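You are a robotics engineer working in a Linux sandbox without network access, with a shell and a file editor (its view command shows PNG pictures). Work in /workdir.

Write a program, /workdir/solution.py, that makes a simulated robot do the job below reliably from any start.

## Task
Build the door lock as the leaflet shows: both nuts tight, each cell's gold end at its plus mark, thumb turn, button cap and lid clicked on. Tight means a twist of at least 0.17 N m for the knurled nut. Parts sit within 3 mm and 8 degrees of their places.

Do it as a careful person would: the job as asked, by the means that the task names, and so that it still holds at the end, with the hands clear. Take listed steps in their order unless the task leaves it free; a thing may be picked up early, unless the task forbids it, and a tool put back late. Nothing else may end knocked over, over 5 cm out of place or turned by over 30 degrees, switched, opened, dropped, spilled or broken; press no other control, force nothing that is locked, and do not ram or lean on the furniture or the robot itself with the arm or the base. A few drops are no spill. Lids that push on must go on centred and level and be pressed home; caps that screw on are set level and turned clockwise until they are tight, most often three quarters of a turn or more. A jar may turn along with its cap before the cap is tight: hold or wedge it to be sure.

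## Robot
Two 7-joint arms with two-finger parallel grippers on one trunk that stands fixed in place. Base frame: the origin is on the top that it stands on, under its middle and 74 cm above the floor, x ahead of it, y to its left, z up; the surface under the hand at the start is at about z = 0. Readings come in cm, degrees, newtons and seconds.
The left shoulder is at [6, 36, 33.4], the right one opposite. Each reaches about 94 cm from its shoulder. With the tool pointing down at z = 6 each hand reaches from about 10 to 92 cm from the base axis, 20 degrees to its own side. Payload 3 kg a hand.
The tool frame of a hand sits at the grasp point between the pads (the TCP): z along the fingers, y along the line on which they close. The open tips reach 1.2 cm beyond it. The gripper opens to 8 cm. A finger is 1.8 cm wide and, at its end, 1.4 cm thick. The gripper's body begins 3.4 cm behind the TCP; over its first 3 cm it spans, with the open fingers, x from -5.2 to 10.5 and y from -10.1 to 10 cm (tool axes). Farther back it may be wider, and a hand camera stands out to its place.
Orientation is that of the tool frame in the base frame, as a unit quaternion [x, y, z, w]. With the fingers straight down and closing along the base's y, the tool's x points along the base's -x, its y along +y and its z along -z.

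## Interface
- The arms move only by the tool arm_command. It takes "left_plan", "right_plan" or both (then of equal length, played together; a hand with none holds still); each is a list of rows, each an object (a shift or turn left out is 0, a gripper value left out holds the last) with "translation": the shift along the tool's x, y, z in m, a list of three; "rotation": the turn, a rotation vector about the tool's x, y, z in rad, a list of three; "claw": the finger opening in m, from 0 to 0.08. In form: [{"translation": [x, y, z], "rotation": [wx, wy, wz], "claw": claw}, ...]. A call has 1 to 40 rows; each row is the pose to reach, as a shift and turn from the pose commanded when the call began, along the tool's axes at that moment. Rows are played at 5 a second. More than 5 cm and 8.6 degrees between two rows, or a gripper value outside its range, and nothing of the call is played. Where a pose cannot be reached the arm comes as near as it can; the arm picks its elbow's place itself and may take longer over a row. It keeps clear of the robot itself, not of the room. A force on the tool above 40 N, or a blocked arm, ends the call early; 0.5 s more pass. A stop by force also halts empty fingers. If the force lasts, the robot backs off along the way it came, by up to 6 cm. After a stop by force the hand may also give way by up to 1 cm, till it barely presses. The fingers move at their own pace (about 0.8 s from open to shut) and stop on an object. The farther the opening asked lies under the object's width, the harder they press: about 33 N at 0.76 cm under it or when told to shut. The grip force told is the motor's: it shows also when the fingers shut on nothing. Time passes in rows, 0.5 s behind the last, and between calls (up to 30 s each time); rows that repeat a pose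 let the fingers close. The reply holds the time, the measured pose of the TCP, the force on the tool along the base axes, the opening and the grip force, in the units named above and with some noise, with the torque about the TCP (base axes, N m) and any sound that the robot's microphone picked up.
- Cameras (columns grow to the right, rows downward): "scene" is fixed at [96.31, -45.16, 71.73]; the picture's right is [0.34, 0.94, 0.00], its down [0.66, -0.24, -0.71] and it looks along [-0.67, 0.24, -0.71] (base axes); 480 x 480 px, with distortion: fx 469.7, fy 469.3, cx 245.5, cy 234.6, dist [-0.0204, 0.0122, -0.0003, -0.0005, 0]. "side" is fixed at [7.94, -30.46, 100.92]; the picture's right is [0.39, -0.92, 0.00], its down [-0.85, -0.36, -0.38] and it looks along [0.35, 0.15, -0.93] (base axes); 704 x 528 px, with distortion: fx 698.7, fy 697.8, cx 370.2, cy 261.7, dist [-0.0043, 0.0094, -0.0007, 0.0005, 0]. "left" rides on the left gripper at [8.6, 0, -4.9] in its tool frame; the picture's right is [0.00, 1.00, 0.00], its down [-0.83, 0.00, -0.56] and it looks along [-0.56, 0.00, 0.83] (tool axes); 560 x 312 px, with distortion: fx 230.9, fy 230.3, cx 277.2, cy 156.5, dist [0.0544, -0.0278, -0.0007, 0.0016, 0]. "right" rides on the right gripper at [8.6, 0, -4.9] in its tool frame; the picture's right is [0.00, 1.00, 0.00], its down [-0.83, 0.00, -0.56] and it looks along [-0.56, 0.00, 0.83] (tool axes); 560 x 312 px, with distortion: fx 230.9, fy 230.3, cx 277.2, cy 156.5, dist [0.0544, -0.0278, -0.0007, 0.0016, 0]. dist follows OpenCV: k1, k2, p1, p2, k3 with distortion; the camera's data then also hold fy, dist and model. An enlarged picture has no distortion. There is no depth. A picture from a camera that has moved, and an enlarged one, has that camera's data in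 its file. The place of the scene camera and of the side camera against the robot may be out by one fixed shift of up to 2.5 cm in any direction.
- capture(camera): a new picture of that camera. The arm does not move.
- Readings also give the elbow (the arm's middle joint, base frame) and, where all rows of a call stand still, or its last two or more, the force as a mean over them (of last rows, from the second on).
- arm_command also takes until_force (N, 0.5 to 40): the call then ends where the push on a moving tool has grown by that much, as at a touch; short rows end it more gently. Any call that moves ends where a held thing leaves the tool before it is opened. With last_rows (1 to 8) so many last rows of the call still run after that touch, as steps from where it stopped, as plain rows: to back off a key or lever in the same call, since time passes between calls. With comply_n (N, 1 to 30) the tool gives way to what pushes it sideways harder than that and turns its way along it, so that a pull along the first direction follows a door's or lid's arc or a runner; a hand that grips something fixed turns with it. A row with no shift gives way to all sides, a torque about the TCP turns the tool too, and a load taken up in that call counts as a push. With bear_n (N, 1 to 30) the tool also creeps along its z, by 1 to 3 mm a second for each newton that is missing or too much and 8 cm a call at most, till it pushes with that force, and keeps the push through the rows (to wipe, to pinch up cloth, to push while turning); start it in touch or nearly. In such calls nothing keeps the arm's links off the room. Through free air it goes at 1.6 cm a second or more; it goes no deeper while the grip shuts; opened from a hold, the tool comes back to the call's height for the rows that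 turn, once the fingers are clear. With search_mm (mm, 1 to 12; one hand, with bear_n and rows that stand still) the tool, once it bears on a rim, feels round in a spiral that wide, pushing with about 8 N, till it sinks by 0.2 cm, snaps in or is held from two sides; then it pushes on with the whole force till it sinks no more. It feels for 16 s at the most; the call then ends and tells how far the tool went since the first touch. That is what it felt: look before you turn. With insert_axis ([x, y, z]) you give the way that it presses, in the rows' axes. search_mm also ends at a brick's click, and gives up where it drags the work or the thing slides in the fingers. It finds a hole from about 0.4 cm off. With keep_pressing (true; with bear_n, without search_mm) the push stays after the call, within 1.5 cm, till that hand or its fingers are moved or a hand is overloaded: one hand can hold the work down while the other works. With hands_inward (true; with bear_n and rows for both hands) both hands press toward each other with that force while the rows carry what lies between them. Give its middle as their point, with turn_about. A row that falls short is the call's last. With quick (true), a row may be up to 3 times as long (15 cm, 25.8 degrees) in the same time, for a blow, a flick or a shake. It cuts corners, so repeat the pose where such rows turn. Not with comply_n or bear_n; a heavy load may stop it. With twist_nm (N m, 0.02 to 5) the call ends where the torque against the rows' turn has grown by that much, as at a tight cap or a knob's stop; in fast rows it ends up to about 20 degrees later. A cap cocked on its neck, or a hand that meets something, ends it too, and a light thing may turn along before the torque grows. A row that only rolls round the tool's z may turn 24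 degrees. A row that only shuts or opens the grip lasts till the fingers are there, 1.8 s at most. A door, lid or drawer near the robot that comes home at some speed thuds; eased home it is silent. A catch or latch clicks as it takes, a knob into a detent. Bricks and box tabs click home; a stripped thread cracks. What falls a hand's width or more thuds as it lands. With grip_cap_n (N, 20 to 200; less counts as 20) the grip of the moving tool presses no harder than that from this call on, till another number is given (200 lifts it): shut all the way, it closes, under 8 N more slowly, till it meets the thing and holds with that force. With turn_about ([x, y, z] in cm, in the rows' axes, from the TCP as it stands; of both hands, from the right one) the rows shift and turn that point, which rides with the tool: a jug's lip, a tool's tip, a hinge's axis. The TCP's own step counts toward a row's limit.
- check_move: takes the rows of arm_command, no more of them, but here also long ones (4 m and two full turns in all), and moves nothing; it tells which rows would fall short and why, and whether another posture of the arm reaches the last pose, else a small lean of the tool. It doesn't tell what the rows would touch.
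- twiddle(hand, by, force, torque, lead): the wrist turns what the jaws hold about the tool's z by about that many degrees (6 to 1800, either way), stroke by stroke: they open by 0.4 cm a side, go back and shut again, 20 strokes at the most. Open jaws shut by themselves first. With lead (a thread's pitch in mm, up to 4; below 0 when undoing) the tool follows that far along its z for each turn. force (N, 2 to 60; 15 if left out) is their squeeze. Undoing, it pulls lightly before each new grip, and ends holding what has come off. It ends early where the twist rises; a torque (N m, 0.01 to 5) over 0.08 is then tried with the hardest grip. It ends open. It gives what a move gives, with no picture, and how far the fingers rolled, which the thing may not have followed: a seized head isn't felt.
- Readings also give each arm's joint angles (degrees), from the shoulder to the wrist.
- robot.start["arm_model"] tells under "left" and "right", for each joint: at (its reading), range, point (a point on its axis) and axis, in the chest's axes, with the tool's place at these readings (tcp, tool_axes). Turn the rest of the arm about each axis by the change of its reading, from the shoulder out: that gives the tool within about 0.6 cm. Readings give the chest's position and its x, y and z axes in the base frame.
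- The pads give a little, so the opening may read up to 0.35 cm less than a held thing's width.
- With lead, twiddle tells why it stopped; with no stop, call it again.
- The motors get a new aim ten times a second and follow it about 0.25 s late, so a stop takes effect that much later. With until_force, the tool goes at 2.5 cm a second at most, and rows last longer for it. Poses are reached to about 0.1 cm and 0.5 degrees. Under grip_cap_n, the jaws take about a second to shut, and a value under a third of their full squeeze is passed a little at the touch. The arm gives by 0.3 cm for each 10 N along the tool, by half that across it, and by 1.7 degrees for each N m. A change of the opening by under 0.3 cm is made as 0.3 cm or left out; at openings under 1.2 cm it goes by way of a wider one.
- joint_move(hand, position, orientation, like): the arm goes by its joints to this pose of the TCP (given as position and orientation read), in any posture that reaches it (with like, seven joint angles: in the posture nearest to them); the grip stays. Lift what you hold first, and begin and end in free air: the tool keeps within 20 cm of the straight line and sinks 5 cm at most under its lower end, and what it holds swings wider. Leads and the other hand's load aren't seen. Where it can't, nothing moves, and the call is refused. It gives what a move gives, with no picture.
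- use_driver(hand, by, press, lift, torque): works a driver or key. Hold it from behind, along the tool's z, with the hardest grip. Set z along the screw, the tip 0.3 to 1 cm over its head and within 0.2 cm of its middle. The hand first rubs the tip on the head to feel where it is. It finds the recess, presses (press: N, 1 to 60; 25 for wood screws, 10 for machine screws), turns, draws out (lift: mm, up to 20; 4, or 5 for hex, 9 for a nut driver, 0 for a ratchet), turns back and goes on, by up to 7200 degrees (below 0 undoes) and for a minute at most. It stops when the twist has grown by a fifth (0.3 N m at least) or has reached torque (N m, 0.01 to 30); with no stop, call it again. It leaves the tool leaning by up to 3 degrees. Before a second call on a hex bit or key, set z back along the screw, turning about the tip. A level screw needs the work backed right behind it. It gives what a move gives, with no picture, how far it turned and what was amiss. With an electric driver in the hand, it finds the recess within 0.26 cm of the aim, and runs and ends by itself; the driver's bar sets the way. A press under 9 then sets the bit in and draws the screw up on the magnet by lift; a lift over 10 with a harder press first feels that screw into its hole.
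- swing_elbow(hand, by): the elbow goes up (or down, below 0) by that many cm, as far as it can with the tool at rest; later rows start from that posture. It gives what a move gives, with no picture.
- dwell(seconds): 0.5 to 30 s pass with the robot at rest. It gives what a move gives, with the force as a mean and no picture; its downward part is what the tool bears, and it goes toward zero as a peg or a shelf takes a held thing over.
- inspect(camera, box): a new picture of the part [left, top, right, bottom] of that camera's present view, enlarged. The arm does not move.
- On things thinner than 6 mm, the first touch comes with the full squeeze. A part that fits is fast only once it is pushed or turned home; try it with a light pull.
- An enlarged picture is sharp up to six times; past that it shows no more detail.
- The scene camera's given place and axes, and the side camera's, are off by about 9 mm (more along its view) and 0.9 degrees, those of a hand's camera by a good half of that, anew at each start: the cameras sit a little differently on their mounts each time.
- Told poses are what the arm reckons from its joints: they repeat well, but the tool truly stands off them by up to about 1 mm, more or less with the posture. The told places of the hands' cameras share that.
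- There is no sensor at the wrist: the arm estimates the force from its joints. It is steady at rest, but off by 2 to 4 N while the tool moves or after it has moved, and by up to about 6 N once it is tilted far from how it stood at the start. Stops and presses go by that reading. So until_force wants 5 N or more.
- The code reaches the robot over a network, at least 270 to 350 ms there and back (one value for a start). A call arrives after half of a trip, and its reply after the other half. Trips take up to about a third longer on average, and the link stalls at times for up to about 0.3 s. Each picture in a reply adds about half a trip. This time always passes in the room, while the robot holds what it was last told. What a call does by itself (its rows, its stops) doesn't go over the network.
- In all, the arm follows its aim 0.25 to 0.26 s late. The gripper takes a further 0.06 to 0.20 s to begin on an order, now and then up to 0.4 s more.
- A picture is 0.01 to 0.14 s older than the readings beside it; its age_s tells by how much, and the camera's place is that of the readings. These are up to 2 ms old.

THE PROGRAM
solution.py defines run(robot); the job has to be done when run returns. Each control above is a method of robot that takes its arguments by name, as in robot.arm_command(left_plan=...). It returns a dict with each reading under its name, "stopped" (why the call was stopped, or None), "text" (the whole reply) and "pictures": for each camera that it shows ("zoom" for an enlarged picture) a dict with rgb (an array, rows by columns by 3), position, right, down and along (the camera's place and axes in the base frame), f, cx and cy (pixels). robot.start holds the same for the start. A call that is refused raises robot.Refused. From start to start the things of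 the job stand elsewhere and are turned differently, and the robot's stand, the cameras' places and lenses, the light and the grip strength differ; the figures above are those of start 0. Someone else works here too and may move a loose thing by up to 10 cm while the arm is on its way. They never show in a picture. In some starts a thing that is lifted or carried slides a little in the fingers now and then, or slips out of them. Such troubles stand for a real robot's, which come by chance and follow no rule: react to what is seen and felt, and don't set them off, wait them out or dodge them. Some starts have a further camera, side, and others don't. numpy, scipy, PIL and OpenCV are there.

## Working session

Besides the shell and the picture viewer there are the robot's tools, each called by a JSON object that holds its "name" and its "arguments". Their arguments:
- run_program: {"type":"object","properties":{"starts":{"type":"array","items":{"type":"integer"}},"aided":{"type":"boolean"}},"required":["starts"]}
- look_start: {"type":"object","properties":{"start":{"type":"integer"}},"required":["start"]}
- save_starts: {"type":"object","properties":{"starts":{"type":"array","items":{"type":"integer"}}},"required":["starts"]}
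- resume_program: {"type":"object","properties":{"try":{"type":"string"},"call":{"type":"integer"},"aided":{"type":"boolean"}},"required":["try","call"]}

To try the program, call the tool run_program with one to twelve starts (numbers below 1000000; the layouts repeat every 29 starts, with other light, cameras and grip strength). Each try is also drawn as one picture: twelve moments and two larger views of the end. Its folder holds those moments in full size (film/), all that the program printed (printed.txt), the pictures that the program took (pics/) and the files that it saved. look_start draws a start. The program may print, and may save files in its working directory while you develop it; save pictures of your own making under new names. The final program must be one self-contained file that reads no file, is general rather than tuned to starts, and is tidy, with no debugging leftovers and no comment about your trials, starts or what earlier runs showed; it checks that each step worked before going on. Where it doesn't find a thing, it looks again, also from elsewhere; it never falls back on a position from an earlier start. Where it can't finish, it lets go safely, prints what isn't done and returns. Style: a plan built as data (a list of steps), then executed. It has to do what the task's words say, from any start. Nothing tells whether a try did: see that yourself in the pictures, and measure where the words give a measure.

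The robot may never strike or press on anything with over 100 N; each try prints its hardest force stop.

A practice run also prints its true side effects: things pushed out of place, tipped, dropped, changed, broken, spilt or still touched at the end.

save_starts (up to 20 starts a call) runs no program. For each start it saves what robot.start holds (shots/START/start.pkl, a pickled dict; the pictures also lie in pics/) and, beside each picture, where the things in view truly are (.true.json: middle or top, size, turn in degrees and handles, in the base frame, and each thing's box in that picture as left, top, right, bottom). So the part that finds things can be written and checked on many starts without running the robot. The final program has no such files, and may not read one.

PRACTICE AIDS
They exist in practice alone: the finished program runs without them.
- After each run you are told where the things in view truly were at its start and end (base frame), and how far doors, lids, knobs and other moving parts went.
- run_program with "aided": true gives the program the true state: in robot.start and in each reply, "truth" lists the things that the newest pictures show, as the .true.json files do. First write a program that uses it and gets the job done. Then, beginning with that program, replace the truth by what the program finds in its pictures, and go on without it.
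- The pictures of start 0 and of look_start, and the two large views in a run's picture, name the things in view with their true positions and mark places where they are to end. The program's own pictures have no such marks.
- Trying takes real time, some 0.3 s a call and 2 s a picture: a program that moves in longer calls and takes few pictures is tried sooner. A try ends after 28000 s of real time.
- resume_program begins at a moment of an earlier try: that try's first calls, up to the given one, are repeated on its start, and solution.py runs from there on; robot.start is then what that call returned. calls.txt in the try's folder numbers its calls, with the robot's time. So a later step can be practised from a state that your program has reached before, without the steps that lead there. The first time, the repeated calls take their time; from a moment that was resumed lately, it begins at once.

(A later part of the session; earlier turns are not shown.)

```bash
cd /workdir; cat src/c_motion.py src/d_shapes.py
```

```text
# ---------------------------------------------------------------- moving clear of things

class Trouble(Exception):
    """A step did not work; the program may try it again."""


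SELF_PAIRS = np.array([(i, j) for i, j in itertools.combinations(range(len(SPHERES)), 2)
                       if SPHERE_LINK[j] - SPHERE_LINK[i] >= 4
                       or SPHERE_LINK[i] == 4 and SPHERE_LINK[j] == 6 and SPHERES[i, 2] < -5])
JOINT_WEIGHT = np.array([1, 1, 1, 1, 0.6, 0.6, 0.35])


class Room:
    """What the links must keep clear of: the robot itself, the table, walls and tall things."""

    def __init__(self):
        self.walls = np.zeros((0, 4))
        self.tall = []
        self.posture, self.parked = {}, {}

    def furnish(self, base, leaflet):
        """Sets the walls behind and beside the work, and a place for each arm to wait that is far from the work."""
        feet = apply(inv(base), list(SHOULDER.values()))[:, 0]
        back = apply(inv(base), leaflet[:3, 3])[1] + 17
        self.walls = np.array([(0, -1, 0, back), (1, 0, 0, max(64, 14 - feet.min())),
                               (-1, 0, 0, max(64, 14 + feet.max()))]) @ inv(base)
        self.tall = [LEAFLET_STAND.moved(leaflet)]
        places = [*itertools.product(range(-40, 41, 16), range(-20, 21, 10)), *itertools.product((-9, 0, 9), (-4, 4))]
        tools = [base @ tool_at((x, y, 5), yaw) for x, y in places for yaw in range(0, 360, 90)]
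        self.parked = {}
        self.parked = {hand: self.waiting_posture(hand, tools) for hand in HANDS}

    def waiting_posture(self, hand, tools):
        """The posture that is least in the way of the other arm at these tool poses."""
        theirs = np.vstack([self.choices(OTHER[hand], T)[0][:1] for T in tools])
        centres = sphere_centres(OTHER[hand], theirs)
        options = [(np.inf, self.posture[hand])]
        for way, (out, height) in itertools.product(range(-135, 136, 15), ((30, 50), (40, 45), (50, 45))):
            q, cost = self.choices(hand, tool_at(SHOULDER[hand] * [1, 1, 0] + apply(pose(yaw=way), [out, 0, height]), way))
            if len(q) and self.clearance(hand, q[:1], {})[0] > 4:
                gaps = cdist(centres.reshape(-1, 3), sphere_centres(hand, q[:1])[0]).reshape(len(theirs), -1).min(1)
                options.append((cost[0] + abs(way) / 45 + 8 * np.clip(26 - gaps, 0, 14).mean(), q[0]))
        return min(options, key=lambda option: option[0])[1]

    def clearance(self, hand, q, others, load=0.0):
        """The least gap of each posture, with the other arm as in `others` and a ball of radius `load` in hand."""
        centres, radii, links = sphere_centres(hand, q), SPHERES[:, 3], SPHERE_LINK
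        i, j = SELF_PAIRS.T
        gaps = [norm(centres[:, i] - centres[:, j]) - radii[i] - radii[j] + 0.5, centres[..., 2] - radii + 2]
        if load:
            centres = np.concatenate([centres, tool_points(hand, q)[:, None]], 1)
            radii, links = np.r_[radii, load], np.r_[links, 6]
        fixed = STAND_SPHERES
        if OTHER[hand] in others:
            other = sphere_centres(OTHER[hand], others[OTHER[hand]][None])[0]
            fixed = np.vstack([fixed, np.c_[other, SPHERES[:, 3] + 1.5]])
        outer = links >= 2
        apart = cdist(centres[:, outer].reshape(-1, 3), fixed[:, :3]) - fixed[:, 3]
        gaps.append(apart.min(1).reshape(len(q), -1) - radii[outer])
        gaps += [centres[:, outer] @ wall[:3] + wall[3] - radii[outer] for wall in self.walls]
        gaps += [(centres @ s.planes[:, :3].T + s.planes[:, 3]).max(-1) - radii for s in self.tall]
        return np.concatenate(gaps, 1).min(1)

    def hides(self, eye, points, hand=None):
        """Which points the robot hides from an eye, not counting the hand that carries the eye."""
        balls = np.vstack([STAND_SPHERES] + [np.c_[sphere_centres(h, self.posture[h][None])[0], SPHERES[:, 3]]
                                             [(SPHERE_LINK < 6) | (h != hand)] for h in HANDS])
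        rays, centres = points - eye, balls[:, :3] - eye
        share = (rays @ centres.T / norm(rays)[:, None] ** 2).clip(0, 1)
        return (norm(share[..., None] * rays[:, None] - centres) < balls[:, 3]).any(1)

    def strain(self, hand, q):
        """How awkward each posture is; infinite where it is out of range or too near to something."""
        spare, gap = limit_room(hand, q), self.clearance(hand, q, self.parked)
        cost = ((q[:, 2] / 50) ** 2 + (q[:, 4] / 60) ** 2 + 25 / spare.clip(1) + 6 / gap.clip(0.5, 8)
                + (np.minimum(q[:, 3] - 60, 0) / 15) ** 2)
        return np.where((spare > 3) & (gap > 0.7), cost, np.inf)

    def choices(self, hand, T):
        """Free postures for a tool pose with their costs, the most comfortable first."""
        q = postures(hand, T)
        q = q[(limit_room(hand, q) > 4) & (np.abs(q[:, 2]) < 100) & (np.abs(q[:, 4]) < 120) & (q[:, 3] > 35)]
        cost = self.strain(hand, q) if len(q) else np.zeros(0)
        order = np.argsort(cost)[:np.isfinite(cost).sum()]
        return q[order], cost[order]

    def route(self, hand, start, goal, load):
        """Postures through which straight joint moves lead to the goal, well above the work."""
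        ends = np.array([start, goal])
        need = min(2.5, self.clearance(hand, ends, self.posture, load).min() - 0.3)
        floor = min(CARRY_HEIGHT, tool_points(hand, ends)[:, 2].min()) - 1.5

        def free(a, b):
            q = np.linspace(a, b, 2 + int(np.abs(JOINT_WEIGHT * (b - a)).max() / 2))
            level = link_frames(hand, q)[0][:, 6, 2, 2].max() < -0.2
            return (level and tool_points(hand, q)[:, 2].min() > floor
                    and self.clearance(hand, q, self.posture, load).min() > need)

        if free(start, goal):
            return [goal]
        random = np.random.default_rng(0)
        trees = [[[start]], [[goal]]]
        for attempt in range(2500):
            aim = random.normal(start + random.random() * (goal - start), (15 + attempt / 25) * JOINT_WEIGHT)
            aim = aim.clip(LIMITS[hand][:, 0] + 5, LIMITS[hand][:, 1] - 5)
            grown = []
            for tree in trees:
                path = min(tree, key=lambda p: norm(JOINT_WEIGHT * (p[-1] - aim)))
                for share in (1.0, 0.3):
                    step = path[-1] + share * (aim - path[-1])
                    if free(path[-1], step):
                        tree.append(path + [step])
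                        grown += [tree[-1]] * (share == 1)
                        break
            if len(grown) == 2:
                path, short = grown[0] + grown[1][-2::-1], [start]
                while len(path) > 1:
                    path = path[next((k for k in range(len(path) - 1, 1, -1) if free(path[0], path[k])), 1):]
                    short.append(path[0])
                return short[1:]
        raise Trouble(f'no free way for the {hand} arm')


class Arm:
    """One arm with its hand and camera."""

    def __init__(self, name, link, room):
        self.name, self.link, self.room = name, link, room
        self.lens = Picture(link.robot.start['pictures'][name])
        self.mount = np.eye(4)
        self.load = EMPTY_HAND
        self.aim = self.at

    def reading(self, key):
        return np.array(self.link.readings[f'{self.name}_{key}'], float)

    @property
    def at(self):
        T = pose(self.reading('position'))
        T[:3, :3] = Rotation.from_quat(self.reading('orientation')).as_matrix()
        return T

    @property
    def q(self):
        return self.reading('joint angles') * SENSE[self.name]

    @property
    def width(self):
        return float(self.reading('gripper_width'))

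    def play(self, rows, **options):
        return self.link.call('arm_command', **{f'{self.name}_plan': rows}, **options)

    def line(self, goal, pace=2.5, claw=None, **options):
        """Goes straight, `pace` cm a row; tells why it was stopped, if it was."""
        move = untwist(inv(self.aim) @ goal)
        count = int(np.clip(np.ceil(max(norm(move[:3]) / pace, norm(move[3:]) / 7)), 1, 40))
        grip = {} if claw is None else {'claw': float(np.clip(claw, 0, 8)) / 100}
        stopped = self.play([{'translation': (move[:3] * k / count / 100).tolist(),
                              'rotation': np.radians(move[3:] * k / count).tolist(), **grip}
                             for k in range(1, count + 1)], **options)['stopped']
        self.aim = self.at if stopped else goal
        return stopped

    def grip(self, opening, **options):
        self.play([{'claw': float(np.clip(opening, 0, 8)) / 100}], **options)
        return self.width

    def travel(self, goal):
        """Goes by the joints to a posture, on a way that is clear."""
        for target in self.room.route(self.name, self.q, goal, self.load):
            start = self.q
            way = tool_points(self.name, np.linspace(start, target, 9))
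            bow = norm(way - np.linspace(way[0], way[-1], 9)).max()
            pieces = 1 + int(max(np.sqrt(bow / 5), np.abs(JOINT_WEIGHT * (target - start)).max() / 70))
            for q in np.linspace(start, target, pieces + 1)[1:]:
                T = tool_pose(self.name, q)
                reply = self.link.call('joint_move', hand=self.name, position=T[:3, 3].tolist(),
                                       orientation=Rotation.from_matrix(T[:3, :3]).as_quat().tolist(),
                                       like=(q * SENSE[self.name]).tolist())
                self.aim = T
                if reply['stopped'] or norm(self.at[:3, 3] - T[:3, 3]) > 2:
                    self.aim = self.at
                    raise Trouble(f'the {self.name} arm was stopped on its way')

    def picture(self, box=None):
        if box is None:
            data = self.link.call('capture', camera=self.name)['pictures'][self.name]
        else:
            data = self.link.call('inspect', camera=self.name, box=[int(round(b)) for b in box])['pictures']['zoom']
        picture = Picture(data)
        picture.tool = picture.told @ inv(MOUNT)
        picture.tool[:3, 3] = self.reading('position')
        picture.at = picture.tool @ MOUNT @ self.mount
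        return picture

    def close_up(self, points, most=4.0):
        """A picture enlarged to just hold these points."""
        self.lens.at = self.at @ MOUNT @ self.mount
        size = np.array([self.lens.width, self.lens.height])
        uv = self.lens.project(points).clip(0, size)
        half = size / 2 * np.clip(np.max((np.ptp(uv, axis=0) + 16) / size), 1 / most, 1)
        middle = np.clip((uv.min(0) + uv.max(0)) / 2, half, size - half)
        return self.picture(np.r_[middle - half, middle + half])


class Link:
    """The robot, with its newest readings."""

    def __init__(self, robot, room):
        self.robot, self.room, self.readings = robot, room, {}
        self.note(robot.start)

    def note(self, reply):
        self.readings.update(reply)
        for hand in HANDS:
            self.room.posture[hand] = np.array(self.readings[f'{hand}_joint angles'], float) * SENSE[hand]

    def call(self, control, **arguments):
        try:
            reply = getattr(self.robot, control)(**arguments)
        except self.robot.Refused as refusal:
            raise Trouble(f'{control} was refused: {refusal}') from None
        self.note(reply)
        return reply


# ---------------------------------------------------------------- the lock and its parts
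# A part's frame lies on its underside. The base's frame lies on the table, x toward the bolt, y toward the leaflet.

DECK = 1.6
SLOTS = (-9.0, -7.2, -5.4, -3.6)
STUDS = ((-0.7, 0.5), (9.3, 4.0))
SPINDLE, POST, RING, BOLT_PIN, CRADLE = (4.2, 1.0), (7.1, 1.7), (6.8, 4.25), (6.4, -2.4), (1.0, 3.2)
STEM = (-3.5, -3.6)


def slab(x, y, z, colour, side=None):
    """A box whose top face shows as a face of its own."""
    return [block(x, y, z, colour if side is None else side), patch(x, y, z[1], colour)]


def peg(x, y, z, r, colour, bevel=0.0, side=None):
    return [rod(x, y, z, r, colour if side is None else side, bevel), disc(x, y, z[1], r - bevel, colour)]


def roller(axis, span, z, r, colour):
    """A cylinder that lies along x (axis 0) or y (axis 1) at height z."""
    return rod(0, 0, span, r, colour).moved(shift(z=z) @ (turn(x=-90) if axis else turn(y=90)))


def base_shape():
    solids = [block((-13.12, 13.61), (-7.37, 7.37), (0, 1.26), 'grey', 0.1)]
    solids += slab((-10.7, 10.72), (-5.91, 5.91), (1.26, DECK), 'steel', '')
    solids += [rod(x, y, (1.26, 1.31), 0.36, '') for x in (-12.19, 12.62) for y in (-6.4, 6.4)]
    solids += [patch((-10.02, -2.55), (-2.55, 2.55), DECK, 'black')]
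    solids += [block((x - 0.15, x + 0.15), (-2.55, 2.55), (DECK, 2.26), 'black') for x in np.arange(-9.9, -2, 1.8)]
    for side in (-1, 1):
        section = ((2.95, DECK), (2.95, 2.58), (2.55, DECK), (2.55, 2.32))
        solids.append(Solid([(x, side * y, z) for x in (-10.02, -2.55) for y, z in section], 'black'))
        solids.append(block((9.0, 9.94), sorted(BOLT_PIN[1] + side * np.array([1.05, 1.35])), (DECK, 2.16), ''))
        end = CRADLE[0] + side * np.array([1.75, 1.45, 0.8])
        solids.append(block(sorted(end[:2]), (1.95, 4.45), (DECK, 1.96), 'black'))
        solids += [block(sorted(end[1:]), y, (DECK, 1.96), 'black') for y in ((1.95, 2.25), (4.15, 4.45))]
        x = 1.3 + side * 1.9
        solids += [rod(x, -4.4, (DECK, 2.17), 0.4, 'gold'), rod(x, -4.4, (2.17, 2.87), 0.176, 'gold', 0.05)]
    solids += [rod(*RING, (DECK, 1.99), 1.05, 'black'), disc(*RING, 1.99, 0.75, '')]
    solids += [block((-0.3, 2.9), (-2.2, -1.7), (DECK, 2.15), 'black')]
    solids += peg(*BOLT_PIN, (DECK, 2.68), 0.3, '', 0.1)
    for at, collar, step, r, top in [(STUDS[0], 0.42, 4.63, 0.295, 5.88), (STUDS[1], 0.42, 4.63, 0.295, 5.88),
                                     (SPINDLE, 0.6, 2.19, 0.295, 6.68), (POST, 0.5, 2.18, 0.245, 3.89)]:
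        solids += [rod(*at, (DECK, step), collar, '')] + peg(*at, (step, top), r, '', 0.1)
    return solids


def plus_mark(slot, end):
    return patch((SLOTS[slot] - 0.75, SLOTS[slot] + 0.75), (0.85 * end, 2.55 * end), DECK + 0.01, 'gold')


def gear_shape(root, hub, bore, colour):
    return ([Solid(rod(0, 0, (0, 0.55), root + 0.13, colour).points, colour, sharp=False), disc(0, 0, 0.6, root, colour)]
            + peg(0, 0, (0.6, 1.6), hub, colour) + [disc(0, 0, 1.6, bore, '')])


def finger_marks(opening):
    """The sides of both fingers that face the camera, in the tool frame."""
    return [Solid([(0.87, side * (opening / 2 + y), z) for y in span for z in (-0.545, 1.115)], colour, (1, 0, 0))
            for side in (-1, 1) for span, colour in (((0.0, 0.936), 'black'), ((0.936, 1.433), 'white'))]


def hand_boxes(opening, closing_to=None):
    """Boxes (low and high corner, tool frame) round fingers, body and camera."""
    inner = (opening if closing_to is None else closing_to) / 2
    boxes = [((-3.2, -10.3, -13), (3.2, 10.3, -3.4)), ((-5.3, -3, -13), (-3.2, 3, -5.2)),
             ((6.3, -2.3, -9), (11, 2.3, -3.6))]
    for x, thick, z in ((0.9, 1.44, (-0.55, TIP)), (1.07, 1.9, (-1.6, -0.55)), (1.07, 2.65, (-3.4, -1.6))):
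        boxes += [((-x, inner, z[0]), (x, opening / 2 + thick, z[1])), ((-x, -opening / 2 - thick, z[0]), (x, -inner, z[1]))]
    return np.array(boxes, float)


def finger_solids(opening):
    return [block(*box.T, '') for box in hand_boxes(opening)[3:]]


@dataclass
class Grip:
    """Where the fingertips come to on a part, the width there, and the turns of the hand that suit."""
    tips: tuple
    width: float
    yaws: tuple = (0, 180)


@dataclass(eq=False)
class Kind:
    """A kind of part. It looks the same when turned by `period`; the first grip is the one for fitting it."""
    name: str
    solids: list
    period: float = 360
    grips: tuple = ()

    @cached_property
    def points(self):
        return np.vstack([s.points for s in self.solids])

    @cached_property
    def radius(self):
        return norm(self.points[:, :2]).max()

    @cached_property
    def height(self):
        return self.points[:, 2].max()

    @cached_property
    def skin(self):
        """Points all over the surface."""
        return np.vstack([s.skin(0.25 + self.radius / 40) for s in self.solids if s.facing is None])


ROUND = 15
BASE = Kind('base', base_shape())
CELL = Kind('cell', [roller(1, (-2.5, 0.9), 0.7, 0.7, 'teal'), roller(1, (0.9, 2.36), 0.7, 0.7, 'gold'),
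                     roller(1, (2.36, 2.5), 0.7, 0.22, '')],
            360, (Grip((0, 0, 0.55), 5.0), Grip((0, 0, 0.3), 1.4, (90, 270)), Grip((0, 0, 0.5), 1.4, (90, 270)),
                  Grip((0, 1.4, 0.3), 1.4, (90, 270)), Grip((0, -1.4, 0.3), 1.4, (90, 270))))
BUZZER = Kind('buzzer', [rod(0, 0, (0, 1.3), 0.69, 'black'), disc(0, 0, 1.3, 0.14, '')],
              ROUND, (Grip((0, 0, 0.6), 1.4, (0,)),))
BOLT = Kind('bolt', slab((-3.17, 1.86), (-1, 1), (0, 1.2), 'steel', '')
            + [block((1.86, 3.2), (-0.98, 0.98), (0, 1.3), 'gold', 0.2), disc(-2.14, 0, 1.2, 0.38, '')],
            360, (Grip((-0.5, 0, 0.6), 2.0), Grip((1.5, 0, 0.4), 2.0), Grip((-2, 0, 0.4), 2.0),
                  Grip((0, 0, 0.4), 6.4, (90, 270))))
BOARD = Kind('board', slab((-2.49, 2.49), (-1.79, 1.79), (0, 0.17), 'board')
             + [block((-0.95, 0.95), (-0.9, 0.5), (0.17, 1.6), 'blue', 0.08),
                block((1.55, 2.24), (0.2, 1.4), (0.17, 0.67), 'white'),
                block((-2.15, -1.25), (0.35, 1.25), (0.17, 0.33), 'black')]
             + [disc(x, -1.18, 0.17, 0.26, '') for x in (-1.9, 1.9)],
             360, (Grip((0, -0.2, 0.55), 1.4), Grip((0, -0.2, 0.85), 1.9, (90, 270))))
MOTOR = Kind('motor', [block((-1.4, 1.4), (-0.89, 0.89), (0, 1.7), '', 0.28),
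                       patch((-0.6, 1.1), (-0.6, 0.6), 1.7, 'steel', False), patch((-1.19, -0.6), (-0.6, 0.6), 1.71, 'red'),
                       roller(0, (1.4, 2.0), 0.88, 0.15, ''), roller(0, (2.0, 3.63), 0.88, 0.36, 'white')],
             360, (Grip((0.1, 0, 0.7), 1.8), Grip((1.1, 0, 0.4), 5.0, (90, 270))))
LARGE_GEAR = Kind('large gear', gear_shape(1.65, 0.85, 0.34, 'white'), ROUND, (Grip((0, 0, 0.78), 1.7, (0,)),))
SMALL_GEAR = Kind('small gear', gear_shape(1.07, 0.65, 0.29, 'orange'), ROUND, (Grip((0, 0, 0.82), 1.3, (0,)),))
COVER = Kind('cover', slab((-6.29, 6.29), (-5.79, 5.79), (0, 3.4), 'steel', '')
             + peg(-0.1, 1, (3.4, 4.5), 2.1, 'steel', side='') + [disc(-0.1, 1, 4.5, 0.38, 'hole')]
             + [disc(x - 4.3, y, 3.4, 0.4, 'hole') for x, y in STUDS] + peg(*STEM, (3.4, 4.0), 0.4, 'white', 0.08),
             360, (Grip((-0.1, 1, 3.58), 4.2, tuple(np.arange(22.5, 360, 45))),))
NUT = Kind('nut', [rod(0, 0, (0, 0.37), 0.7, ''), rod(0, 0, (0.37, 1.36), 1.21, 'gold'),
                   disc(0, 0, 1.4, 1.17, 'gold'), disc(0, 0, 1.4, 0.33, '')],
           ROUND, (Grip((0, 0, 0.55), 2.4, (0,)),))
CAP = Kind('button cap', peg(0, 0, (0, 1.2), 0.945, 'red', 0.1), ROUND, (Grip((0, 0, 0.4), 1.9, (0,)),))
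TURN = Kind('thumb turn', [rod(0, 0, (0, 0.7), 1.49, 'black'), block((-1.69, 1.69), (-0.445, 0.445), (0.67, 2.2), 'black', 0.28)],
            180, (Grip((0, 0, 0.95), 0.9, (0,)), Grip((0, 0, 1.0), 3.4, (90,))))
LID = Kind('lid', [block((-4.1, 4.1), (-3.3, 3.3), (-0.1, 2.2), 'black', 0.22),
                   block((-1.77, 1.77), (-0.6, 0.6), (1.95, 3.2), 'grey', 0.28)],
           180, (Grip((0, 0, 2.38), 1.2, (0,)), Grip((0, 0, 2.38), 3.4, (90,))))
RACK = Kind('rack', [block((-7.4, 7.4), (-1.49, 1.49), (0, 0.5), 'wood', 0.05)]
            + [block((x + side - 0.125, x + side + 0.125), (-1.49, 1.49), (0.5, 0.9), 'wood')
               for x in (-5.7, -1.9, 1.9, 5.7) for side in (-0.87, 0.87)], 180)
SHEET = turn(x=61.5)
LEAFLET = Kind('leaflet', placed([patch((-21, 21), (0, 30.2), 0, 'paper')]
                                 + [patch(x, y, 0.01, 'print') for x, y in (((5.3, 17.8), (1.5, 8.4)), ((-8, 1), (3.8, 7.8)),
                                                                           ((-17.2, -14), (4.2, 6.4)))], SHEET))
LEAFLET_STAND = Solid([(x, y, z) for x in (-21, 21) for y, z in ((0, 0), (14.4, 26.6), (20, 26.6), (20, 0))], '')
PARTS = {CELL: 4, BUZZER: 1, BOLT: 1, BOARD: 1, MOTOR: 1, LARGE_GEAR: 1, SMALL_GEAR: 1, COVER: 1, NUT: 2, CAP: 1, TURN: 1, LID: 1}
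```

```bash
cd /workdir; cat src/e_vision.py src/f_bench.py src/g_carry.py
```

```text
# ---------------------------------------------------------------- finding things by their colours
# A colour is a range of brightness, red and blue (logs, against green), all taken against the table top's colour.

COLOURS = {
    'black': ((-9, -1.05), (-0.35, 0.3), (-0.3, 0.3)),
    'hole': ((-9, -0.9), (-1, 1), (-1, 1)),
    'grey': ((-0.9, 0.3), (0.0, 0.2), (0.1, 0.3)),
    'steel': ((-0.85, 0.9), (0.07, 0.22), (0.05, 0.26)),
    'white': ((-0.15, 0.9), (0.08, 0.24), (-0.02, 0.18)),
    'paper': ((-0.9, 0.9), (0.08, 0.26), (-0.05, 0.18)),
    'print': ((-9, -0.5), (-0.1, 0.4), (-0.1, 0.3)),
    'gold': ((-1.7, 0.8), (0.12, 0.48), (-1.6, -0.14)),
    'wood': ((-0.9, 0.5), (0.24, 0.55), (-0.5, -0.12)),
    'orange': ((-1.9, 0.5), (0.5, 1.5), (-2.2, -0.35)),
    'red': ((-1.4, 0.3), (0.5, 1.9), (-0.25, 0.2)),
    'teal': ((-1.4, 0.2), (-1.4, -0.3), (0.05, 0.35)),
    'blue': ((-1.8, 0.2), (-1.3, -0.1), (0.45, 1.2)),
    'board': ((-2.3, -0.35), (-1.7, -0.35), (-0.8, -0.08)),
}


def shade(picture, colour):
    """How well each pixel has this colour, from 0 to 1."""
    if not picture.shades:
        logs = np.log(cv2.GaussianBlur(picture.rgb.astype(np.float32), (0, 0), 0.6) + 4)
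        few = logs[::3, ::3].reshape(-1, 3)
        green = few[:, 1] - (few[:, 0] + few[:, 2]) / 2
        top = few[(green > 0.07) & (green < 0.3) & (few[:, 1] > 4.2)]
        logs -= np.median(top, axis=0) if len(top) > 0.03 * len(few) else np.log([150, 172, 152])
        light, red, blue = logs.mean(2), logs[..., 0] - logs[..., 1], logs[..., 2] - logs[..., 1]
        picture.shades['tones'] = light, red, blue
        dark = np.clip(-light, 0, 1.5)
        picture.shades['table'] = np.min([(0.095 - (red + blue) / 2) / 0.04, (0.15 + 0.08 * dark - np.abs(red - blue)) / 0.05,
                                          ((red + blue) / 2 + 0.16 + 0.15 * dark) / 0.06, (light + 1.5) / 0.4],
                                         axis=0).clip(0, 1)
    if colour not in picture.shades:
        tones, table = picture.shades['tones'], picture.shades['table']
        beyond = [np.maximum(lo - value, value - hi) / soft
                  for value, (lo, hi), soft in zip(tones, COLOURS[colour], (0.3, 0.06, 0.06))]
        own = (1 - np.max(beyond, axis=0)).clip(0, 1)
        picture.shades[colour] = own if colour in ('black', 'hole', 'print') else np.maximum(own, 0.25) * (1 - 0.9 * table)
    return picture.shades[colour]


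@cache
def probes(kind):
    """Points by colour on what shows of a kind from above, and points that ring its outline."""
    cell = kind.radius / 50
    corner = kind.points.min(0)[:2] - 22 * cell
    size = ((np.ptp(kind.points, axis=0)[1::-1]) / cell).astype(int) + 45
    which = np.zeros(size, np.uint8)
    for k, solid in enumerate(kind.solids):
        rim = cv2.convexHull(((solid.points[:, :2] - corner) / cell * 16).astype(np.int32))
        cv2.fillConvexPoly(which, rim, k + 1, shift=4)

    def spread(mask, count):
        xy = np.c_[columns, rows] * cell + corner
        chosen, gap = [0], norm(xy - xy[0])
        while len(chosen) < min(count, len(xy)):
            chosen.append(gap.argmax())
            gap = np.minimum(gap, norm(xy - xy[chosen[-1]]))
        return xy[chosen], rows[chosen], columns[chosen]

    def height(k, xy):
        solid = kind.solids[k]
        up = solid.planes if solid.facing is None else np.array([np.r_[solid.facing, -solid.facing @ solid.points[0]]])
        up = up[up[:, 2] > 0.05]
        return np.min(-(up[:, :2] @ xy + up[:, 3]) / up[:, 2])

    inner = {}
    for colour in sorted({s.colour for s in kind.solids} - {''}):
        mask = np.isin(which, [k + 1 for k, s in enumerate(kind.solids) if s.colour == colour])
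        depth = ndimage.distance_transform_edt(mask) * cell
        if mask.any():
            count = int(np.clip(np.sqrt(mask.sum()) / 2.5, 4, 30))
            xy, rows, columns = spread(depth >= min(0.15 + kind.radius / 30, 0.6 * depth.max()), count)
            inner[colour] = np.c_[xy, [height(k - 1, p) for k, p in zip(which[rows, columns], xy)]]
    away, nearest = ndimage.distance_transform_edt(which == 0, return_indices=True)
    xy, rows, columns = spread(np.abs(away - min(0.25 / cell + 2, 20)) < 1, 24)
    tops = [max(height(which[r, c] - 1, np.array([c, r]) * cell + corner), 0) for r, c in nearest[:, rows, columns].T]
    return inner, np.c_[xy, np.zeros(len(xy))], np.c_[xy, tops]


def match(picture, kind, places, z=0.0):
    """How well the picture shows this kind standing at each place (x, y, yaw), from 0 to 1."""
    view = inv(picture.at).astype(np.float32)
    c, s = (f(np.radians(places[:, 2:])).astype(np.float32) for f in (np.cos, np.sin))
    x, y = places[:, :1].astype(np.float32), places[:, 1:2].astype(np.float32)

    def seen(colour, p):
        p = p.astype(np.float32)
        world = np.stack([x + c * p[:, 0] - s * p[:, 1], y + s * p[:, 0] + c * p[:, 1], 0 * x + z + p[:, 2]], -1)
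        uv = picture.pixels(world @ view[:3, :3].T + view[:3, 3]).astype(np.float32)
        return np.vstack([cv2.remap(shade(picture, colour), part, None, cv2.INTER_LINEAR)
                          for part in np.array_split(uv, 1 + len(uv) // 30000)])

    inner, low, high = probes(kind)
    shares = [seen(colour, p).mean(1) for colour, p in inner.items()]
    weights = np.sqrt([len(p) for p in inner.values()])
    inside = np.exp(np.average(np.log(np.array(shares) * 0.9 + 0.1), axis=0, weights=weights))
    return inside * (0.2 + 0.8 * np.maximum(seen('table', low), seen('table', high)).mean(1))


def spot(picture, kind, middle, reach, count=1, yaws=None, z=0.0, usable=None):
    """The best matches (score, pose) of a kind that stands at height z within reach of a point."""
    step = max(0.25, kind.radius / 9)
    line = np.arange(-reach, reach + step / 2, step)
    grid = np.stack(np.meshgrid(line, line), -1).reshape(-1, 2) + np.asarray(middle)[:2]
    inner = probes(kind)[0]
    colour = min(inner, key=lambda name: (name in ('hole', 'white', 'steel', 'grey', 'paper', 'gold'), -len(inner[name])))
    key = inner[colour][norm(inner[colour] - inner[colour].mean(0)).argmin()]
    local = apply(inv(picture.at), np.c_[grid, np.full(len(grid), z + key[2])])
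    uv = picture.pixels(local)
    ahead = picture.inside(uv) & (local[:, 2] > 3)
    seeds = grid[ahead][shade(picture, colour)[tuple(np.rint(uv[ahead, ::-1]).astype(int).T)] > 0.55]
    if usable:
        seeds = seeds[usable(np.c_[seeds, np.full(len(seeds), z + key[2])])]
    seeds = seeds[::1 + len(seeds) // 2500]
    places = np.vstack([np.c_[seeds - pose(yaw=yaw)[:2, :2] @ key[:2], np.full(len(seeds), yaw)]
                        for yaw in (np.arange(0, kind.period, ROUND) if yaws is None else yaws)])
    found = []
    scores = match(picture, kind, places, z) if len(places) else np.zeros(0)
    while len(found) < count + 1 and len(scores) and scores.max() > 0.2:
        best = places[scores.argmax()]
        scores[norm(places[:, :2] - best[:2]) < min(kind.radius, 1.2 + kind.radius / 4)] = 0
        for scale in (1, 0.5, 0.25):
            near = best + scale * np.array(list(itertools.product(
                step * np.arange(-2, 3) / 2, step * np.arange(-2, 3) / 2, [0] if kind.period == ROUND else [-8, -4, 0, 4, 8])))
            value = match(picture, kind, near, z)
            best = np.average(near, axis=0, weights=np.exp((value - value.max()) / 0.01))
        found.append((float(value.max()), pose((*best[:2], z), best[2])))
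    return sorted(found, key=lambda item: -item[0])


# ---------------------------------------------------------------- fitting a shape to the edges in pictures

def outline(picture, solids, T, hiding):
    """Points on the edges that should show, and the edges' normals in the picture."""
    view = inv(picture.at) @ T
    eye = inv(view)[:3, 3]
    points, normals = [np.zeros((0, 3))], [np.zeros((0, 2))]
    for solid in solids:
        local = apply(view, solid.points)
        toward = eye - solid.points[0]
        if not solid.sharp or local[:, 2].min() < 0.5 or solid.facing is not None and toward @ solid.facing < 0.15 * norm(toward):
            continue
        flat = local[:, :2] / local[:, 2:] * picture.focal
        first = cv2.convexHull(flat.astype(np.float32), returnPoints=False)[:, 0]
        second = np.roll(first, -1)
        run = flat[second] - flat[first]
        ends = np.r_[0, np.cumsum(norm(run))]
        at = np.arange(2, ends[-1], max(4, ends[-1] / 250))
        side = np.searchsorted(ends, at) - 1
        share = ((at - ends[side]) / norm(run[side]))[:, None]
        points.append(solid.points[first[side]] * (1 - share) + solid.points[second[side]] * share)
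        normals.append(run[side, ::-1] * [1, -1] / norm(run[side])[:, None])
    points, normals = np.vstack(points), np.vstack(normals)
    local = apply(view, points)
    keep = picture.inside(picture.pixels(local), 4) & (norm(local[:, :2]) < 1.5 * local[:, 2])
    keep[keep] = ~blocked(eye, points[keep], solids)
    keep[keep] = ~blocked(picture.at[:3, 3], apply(T, points[keep]), hiding)
    return points[keep], normals[keep]


def nearest_edges(picture, uv, normals, reach):
    """The offsets along the normals of the best edges within `reach` pixels, and their contrast."""
    pitch = max(0.5, reach.max() / 30)
    lag = max(1, round(1 / pitch))
    steps = np.arange(-int(reach.max() / pitch) - lag - 1, int(reach.max() / pitch) + lag + 2) * pitch
    along = normals[:, ::-1] * [-1, 1]
    profile = sum(sample(picture.light, (uv + k * along)[:, None] + steps[:, None] * normals[:, None]) for k in (-1, 0, 1)) / 3
    rise, contrast = (norm(p[:, 2 * lag:] - p[:, :-2 * lag]) for p in (profile, tone(profile)))
    steps = steps[lag:-lag]
    peaks = contrast[:, 1:-1] * (rise[:, 1:-1] >= rise[:, :-2]) * (rise[:, 1:-1] > rise[:, 2:])
    peaks *= np.abs(steps[1:-1]) <= reach[:, None]
    best = np.argmax(np.sqrt(peaks) * np.exp(-(steps[1:-1] / reach[:, None]) ** 2), axis=1)
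    rows = np.arange(len(uv))
    before, top, after = (rise[rows, best + k] for k in range(3))
    between_steps = (0.5 * (before - after) / np.minimum(before - 2 * top + after, -1e-9)).clip(-0.5, 0.5)
    return steps[best + 1] + pitch * between_steps, peaks[rows, best]


def fit(views, solids, guess, spread, reach=0.3, start=None):
    """The pose that lays a shape on the edges of the views (picture, solids in the way), and the share of edges found.

    `spread` tells how far the pose may be off the guess, along and about the shape's axes.
    """
    T = guess if start is None else start
    trust = 1 / np.square(np.array(spread, float))
    found = 0.0
    for span in np.geomspace(reach, 0.06, 3 + int(np.log2(reach / 0.06) * 1.5)):
        slopes, misses, weights, scales, hits = [], [], [], [], []
        for picture, hiding in views:
            points, normals = outline(picture, solids, T, hiding)
            if len(points) < 8:
                continue
            view = inv(picture.at) @ T
            local = apply(view, points)
            uv, size = picture.pixels(local), local[:, 2] / picture.focal[0]
            offset, contrast = nearest_edges(picture, uv, normals, np.maximum(span / size, 1.6))
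            moves = [picture.pixels(apply(view @ twist(v), points)) - uv for v in 1e-3 * np.eye(6)]
            slopes.append(np.array([(m * normals).sum(1) * size / 1e-3 for m in moves]).T)
            misses.append(offset * size)
            scales.append(np.maximum(span / 3.5, 0.6 * size))
            hits.append(contrast > 0.6)
            weights.append(hits[-1] * np.minimum(contrast / 2, 1) * min(1, 150 / len(points)) / (0.03 ** 2 + size ** 2 / 2))
        if not slopes:
            return T, 0.0
        J, miss, weight, scale, hit = (np.concatenate(a) for a in (slopes, misses, weights, scales, hits))
        step, off = np.zeros(6), untwist(inv(guess) @ T)
        for ease in (3, 2, 1.5, 1, 1, 1):
            w = weight / (1 + ((miss - J @ step) / (ease * scale)) ** 2) ** 2
            step = np.linalg.solve(J.T @ (J * w[:, None]) + np.diag(trust), J.T @ (w * miss) - trust * off)
        T = T @ twist(step)
        found = float(np.mean(hit & (np.abs(miss - J @ step) < scale + 0.02)))
    return T, found


# ---------------------------------------------------------------- how a hand's camera sits on its mount

def mount_by_fingers(picture, opening, mount=None):
    """The camera's offset from its told pose that lays the fingers on their edges in the picture."""
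    tool, marks = picture.tool, finger_marks(opening)
    if mount is None:
        offsets = np.stack(np.mgrid[-1.6:1.6:33j, -1.6:1.6:33j, -2.6:2.6:27j], -1).reshape(-1, 1, 3)
        picture.at, tones = tool @ MOUNT, tone(picture.light)
        points, normals = (a[::3] for a in outline(picture, marks, tool, []))
        uv = picture.pixels(apply(inv(MOUNT), points) - offsets)
        rise = norm(sample(tones, uv + 1.5 * normals) - sample(tones, uv - 1.5 * normals))
        pads, backs = (picture.pixels(apply(inv(MOUNT), np.vstack([(m.points + m.points.mean(0)) / 2 for m in marks[k::2]]))
                                      - offsets) for k in (0, 1))
        contrast = sample(tones[..., 1], backs).min(1) - sample(tones[..., 1], pads).max(1)
        mount = shift(*offsets[(np.minimum(rise, 4).mean(1) + np.minimum(contrast, 2) / 2).argmax(), 0])
    picture.at = tool @ MOUNT @ mount
    seen, found = fit([(picture, [])], marks, tool, (1, 1, 1, 0.01, 0.01, 2), 0.15)
    return inv(MOUNT) @ inv(seen) @ picture.at, found


def mount_by_base(picture, base):
    """The camera's offset with its tilt and height set right, given the pose in which it sees the base."""
    fingers = shift(*apply(picture.tool, [0.9, 0, 0.3]))
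    level = pose(yaw=yaw_of(base)) @ inv(base)
    level[:3, 3] = 0
    right = fingers @ level @ inv(fingers)
    sight = (fingers - picture.at)[:3, 3]
    return inv(picture.tool @ MOUNT) @ shift(*-sight / sight[2] * (right @ base)[2, 3]) @ right @ picture.at


# ---------------------------------------------------------------- what lies where

@dataclass(eq=False)
class Thing:
    kind: Kind
    at: np.ndarray
    fitted: bool = False

    @property
    def solids(self):
        return placed(self.kind.solids, self.at)

    @property
    def points(self):
        return apply(self.at, self.kind.points)

    @property
    def xy(self):
        return self.at[:2, 3]


class Bench:
    """The things on the table, as last seen."""

    def __init__(self):
        self.things = []

    def first(self, kind):
        return next((t for t in self.things if t.kind is kind), None)

    def loose(self, kind):
        return [t for t in self.things if t.kind is kind and not t.fitted]

    def lacks(self, kind):
        return PARTS.get(kind, 1) - sum(t.kind is kind for t in self.things)

    def has_room(self, thing):
        """Whether a thing could lie there without being inside another; a cell may lie on the rack."""
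        top = apply(thing.at, np.vstack(list(probes(thing.kind)[0].values()))) * [1, 1, 0]
        others = [t for t in self.near(thing.xy, thing.kind.radius, [thing]) if {t.kind, thing.kind} != {CELL, RACK}]
        return not others or blocked(np.array([*thing.xy, 999]), top, [s for t in others for s in t.solids]).mean() < 0.2

    def near(self, xy, reach, without=()):
        return [t for t in self.things if t not in without and norm(t.xy - xy[:2]) < reach + t.kind.radius]

    def solids(self, xy, reach, without=()):
        return [s for t in self.near(xy, reach, without) for s in t.solids]

    def skin(self, xy, reach, without=()):
        return np.vstack([np.zeros((0, 3))] + [apply(t.at, t.kind.skin) for t in self.near(xy, reach, without)
                                               if t.kind is not LEAFLET])


# ---------------------------------------------------------------- choosing hand, grip and posture

@dataclass
class Reach:
    """How a hand comes down to a part that stands, or is to stand, at `part`."""
    cost: float
    part: np.ndarray
    above: np.ndarray
    opening: float


@dataclass
class Carry:
    """One way to take a thing up and set it down. `hold` is the tool's pose in the thing's frame."""
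    cost: float
    hand: str
    thing: Thing
    hold: np.ndarray
    width: float
    take: Reach
    put: Reach


def raised(T, height=CARRY_HEIGHT):
    """The tool drawn back along its own axis to this height."""
    return T @ shift(z=(height - T[2, 3]) / T[2, 2])


def holding(grip, yaw, lean=0.0, aside=0.0):
    """The tool's pose in a part's frame."""
    lift = max(0, 0.25 + 0.9 * np.sin(np.radians(abs(lean))) - grip.tips[2])
    return pose(grip.tips, yaw) @ tool_at((aside, 0, lift), 0, lean) @ shift(z=-TIP)


def hand_gap(tool, boxes, points):
    """The least gap between the hand's boxes and the points or the table."""
    local = apply(inv(tool), points)
    local = local[(np.abs(local) < 13).all(1)]
    out = np.maximum(boxes[:, None, 0] - local, local - boxes[:, None, 1])
    lowest = tool[2, 3] + np.minimum(boxes[:, 0] * tool[2, :3], boxes[:, 1] * tool[2, :3]).sum(1).min()
    return min((norm(out.clip(0)) + out.max(-1).clip(None, 0)).min(initial=9), 3 * lowest)


class Planner:
    def __init__(self, room, bench):
        self.room, self.bench = room, bench

    def descent(self, hand, tool):
        """The cost of the best way straight down to a tool pose, and the posture from which it starts."""
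        best = np.inf, None
        if len(self.room.choices(hand, tool)[0]):
            choices, costs = self.room.choices(hand, raised(tool))
            for q, cost in zip(choices[:18:3], costs[:18:3]):
                if cost < best[0] - 1:
                    best = min(best, (self.room.strain(hand, follow(hand, q, tool, 3)).max(), q), key=lambda b: b[0])
        return best

    def reach(self, hand, thing, at, hold, width, spares):
        """The best Reach to a thing at a pose, among the turns in which the thing looks the same."""
        points = self.bench.skin(at[:3, 3], 12, [thing])
        best = Reach(np.inf, at, None, 0)
        for yaw in np.arange(0, 360, thing.kind.period):
            part = at @ pose(yaw=yaw)
            gaps = [hand_gap(part @ hold, hand_boxes(width + spare, width), points) for spare in spares]
            spare, gap = next(((s, g) for s, g in zip(spares, gaps) if g > 0.4), (spares[-1], gaps[-1]))
            crowding = 0.6 / gap + (spare < spares[0]) if gap > 0.03 else np.inf
            if crowding + 2 < best.cost:
                cost, above = self.descent(hand, part @ hold)
                if cost + crowding < best.cost:
                    best = Reach(cost + crowding, part, above, width + spare)
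        return best

    def takes(self, thing, grips, slants=((0, 0),), at=None):
        """Every way to take a thing up, where it is or `at` another pose, as Carry with no place to go."""
        found = []
        for hand, grip, (lean, aside) in itertools.product(HANDS, grips, slants):
            for yaw in grip.yaws:
                hold = holding(grip, yaw, lean, aside)
                take = self.reach(hand, thing, thing.at if at is None else at, hold, grip.width, (1.8, 1.2, 0.7))
                if take.cost < np.inf:
                    found.append(Carry(take.cost + abs(lean) / 8 + 4 * abs(aside), hand, thing, hold, grip.width, take, None))
        return sorted(found, key=lambda carry: carry.cost)

    def deliver(self, takes, goal):
        """The best of these ways to take a thing that also sets it down at the goal."""
        best = None
        for take in takes:
            if best is None or take.cost + 2 < best.cost:
                put = self.reach(take.hand, take.thing, goal, take.hold, take.width, (0.9, 0.5))
                if take.cost + put.cost < (np.inf if best is None else best.cost):
                    best = replace(take, cost=take.cost + put.cost, put=put)
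        return best

    def direct(self, thing, seat, at=None):
        return self.deliver(self.takes(thing, thing.kind.grips[:1], at=at), seat)

    def free_spots(self, thing):
        """Clear places on the table near the base, the best for both hands first."""
        base = self.bench.first(BASE).at
        spots = apply(base, list(itertools.product(range(-42, 43, 3), range(-15, 19, 3), [0])))
        others = self.bench.skin(base[:3, 3], 70, [thing])
        clear = cdist(spots[:, :2], others[::3, :2]).min(1) - thing.kind.radius
        awkward = sum(np.abs(norm((spots - s)[:, :2]) - 50) for s in SHOULDER.values()) / 6 - np.minimum(clear, 6)
        chosen = []
        for k in np.argsort(awkward):
            if clear[k] > 2 and all(norm(spots[k] - spot) > 7 for spot in chosen):
                chosen.append(spots[k])
        return chosen

    def relay(self, thing, seat):
        """A Carry to a free place from which the thing can be taken to its seat."""
        if not any(self.reach(hand, thing, seat, holding(thing.kind.grips[0], yaw), thing.kind.grips[0].width, (0.5,)).cost < np.inf
                   for hand in HANDS for yaw in thing.kind.grips[0].yaws):
            return None
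        for aside, lean in itertools.product((0, 0.45), (0, 15, 30, 45)):
            takes = self.takes(thing, thing.kind.grips, set(itertools.product((lean, -lean), (aside, -aside))))[:6]
            best = None
            for count, spot in enumerate(self.free_spots(thing)[:12] if takes else []):
                for yaw in np.arange(0, thing.kind.period, 45):
                    there = pose(spot, yaw + yaw_of(seat))
                    first = self.deliver(takes, there)
                    if first and (best is None or first.cost + 6 < best.cost):
                        second = self.direct(thing, seat, there)
                        if second and (best is None or first.cost + second.take.cost < best.cost):
                            best = replace(first, cost=first.cost + second.take.cost)
                if best and best.cost < 16 + 3 * count:
                    break
            if best:
                return best
        return None
```

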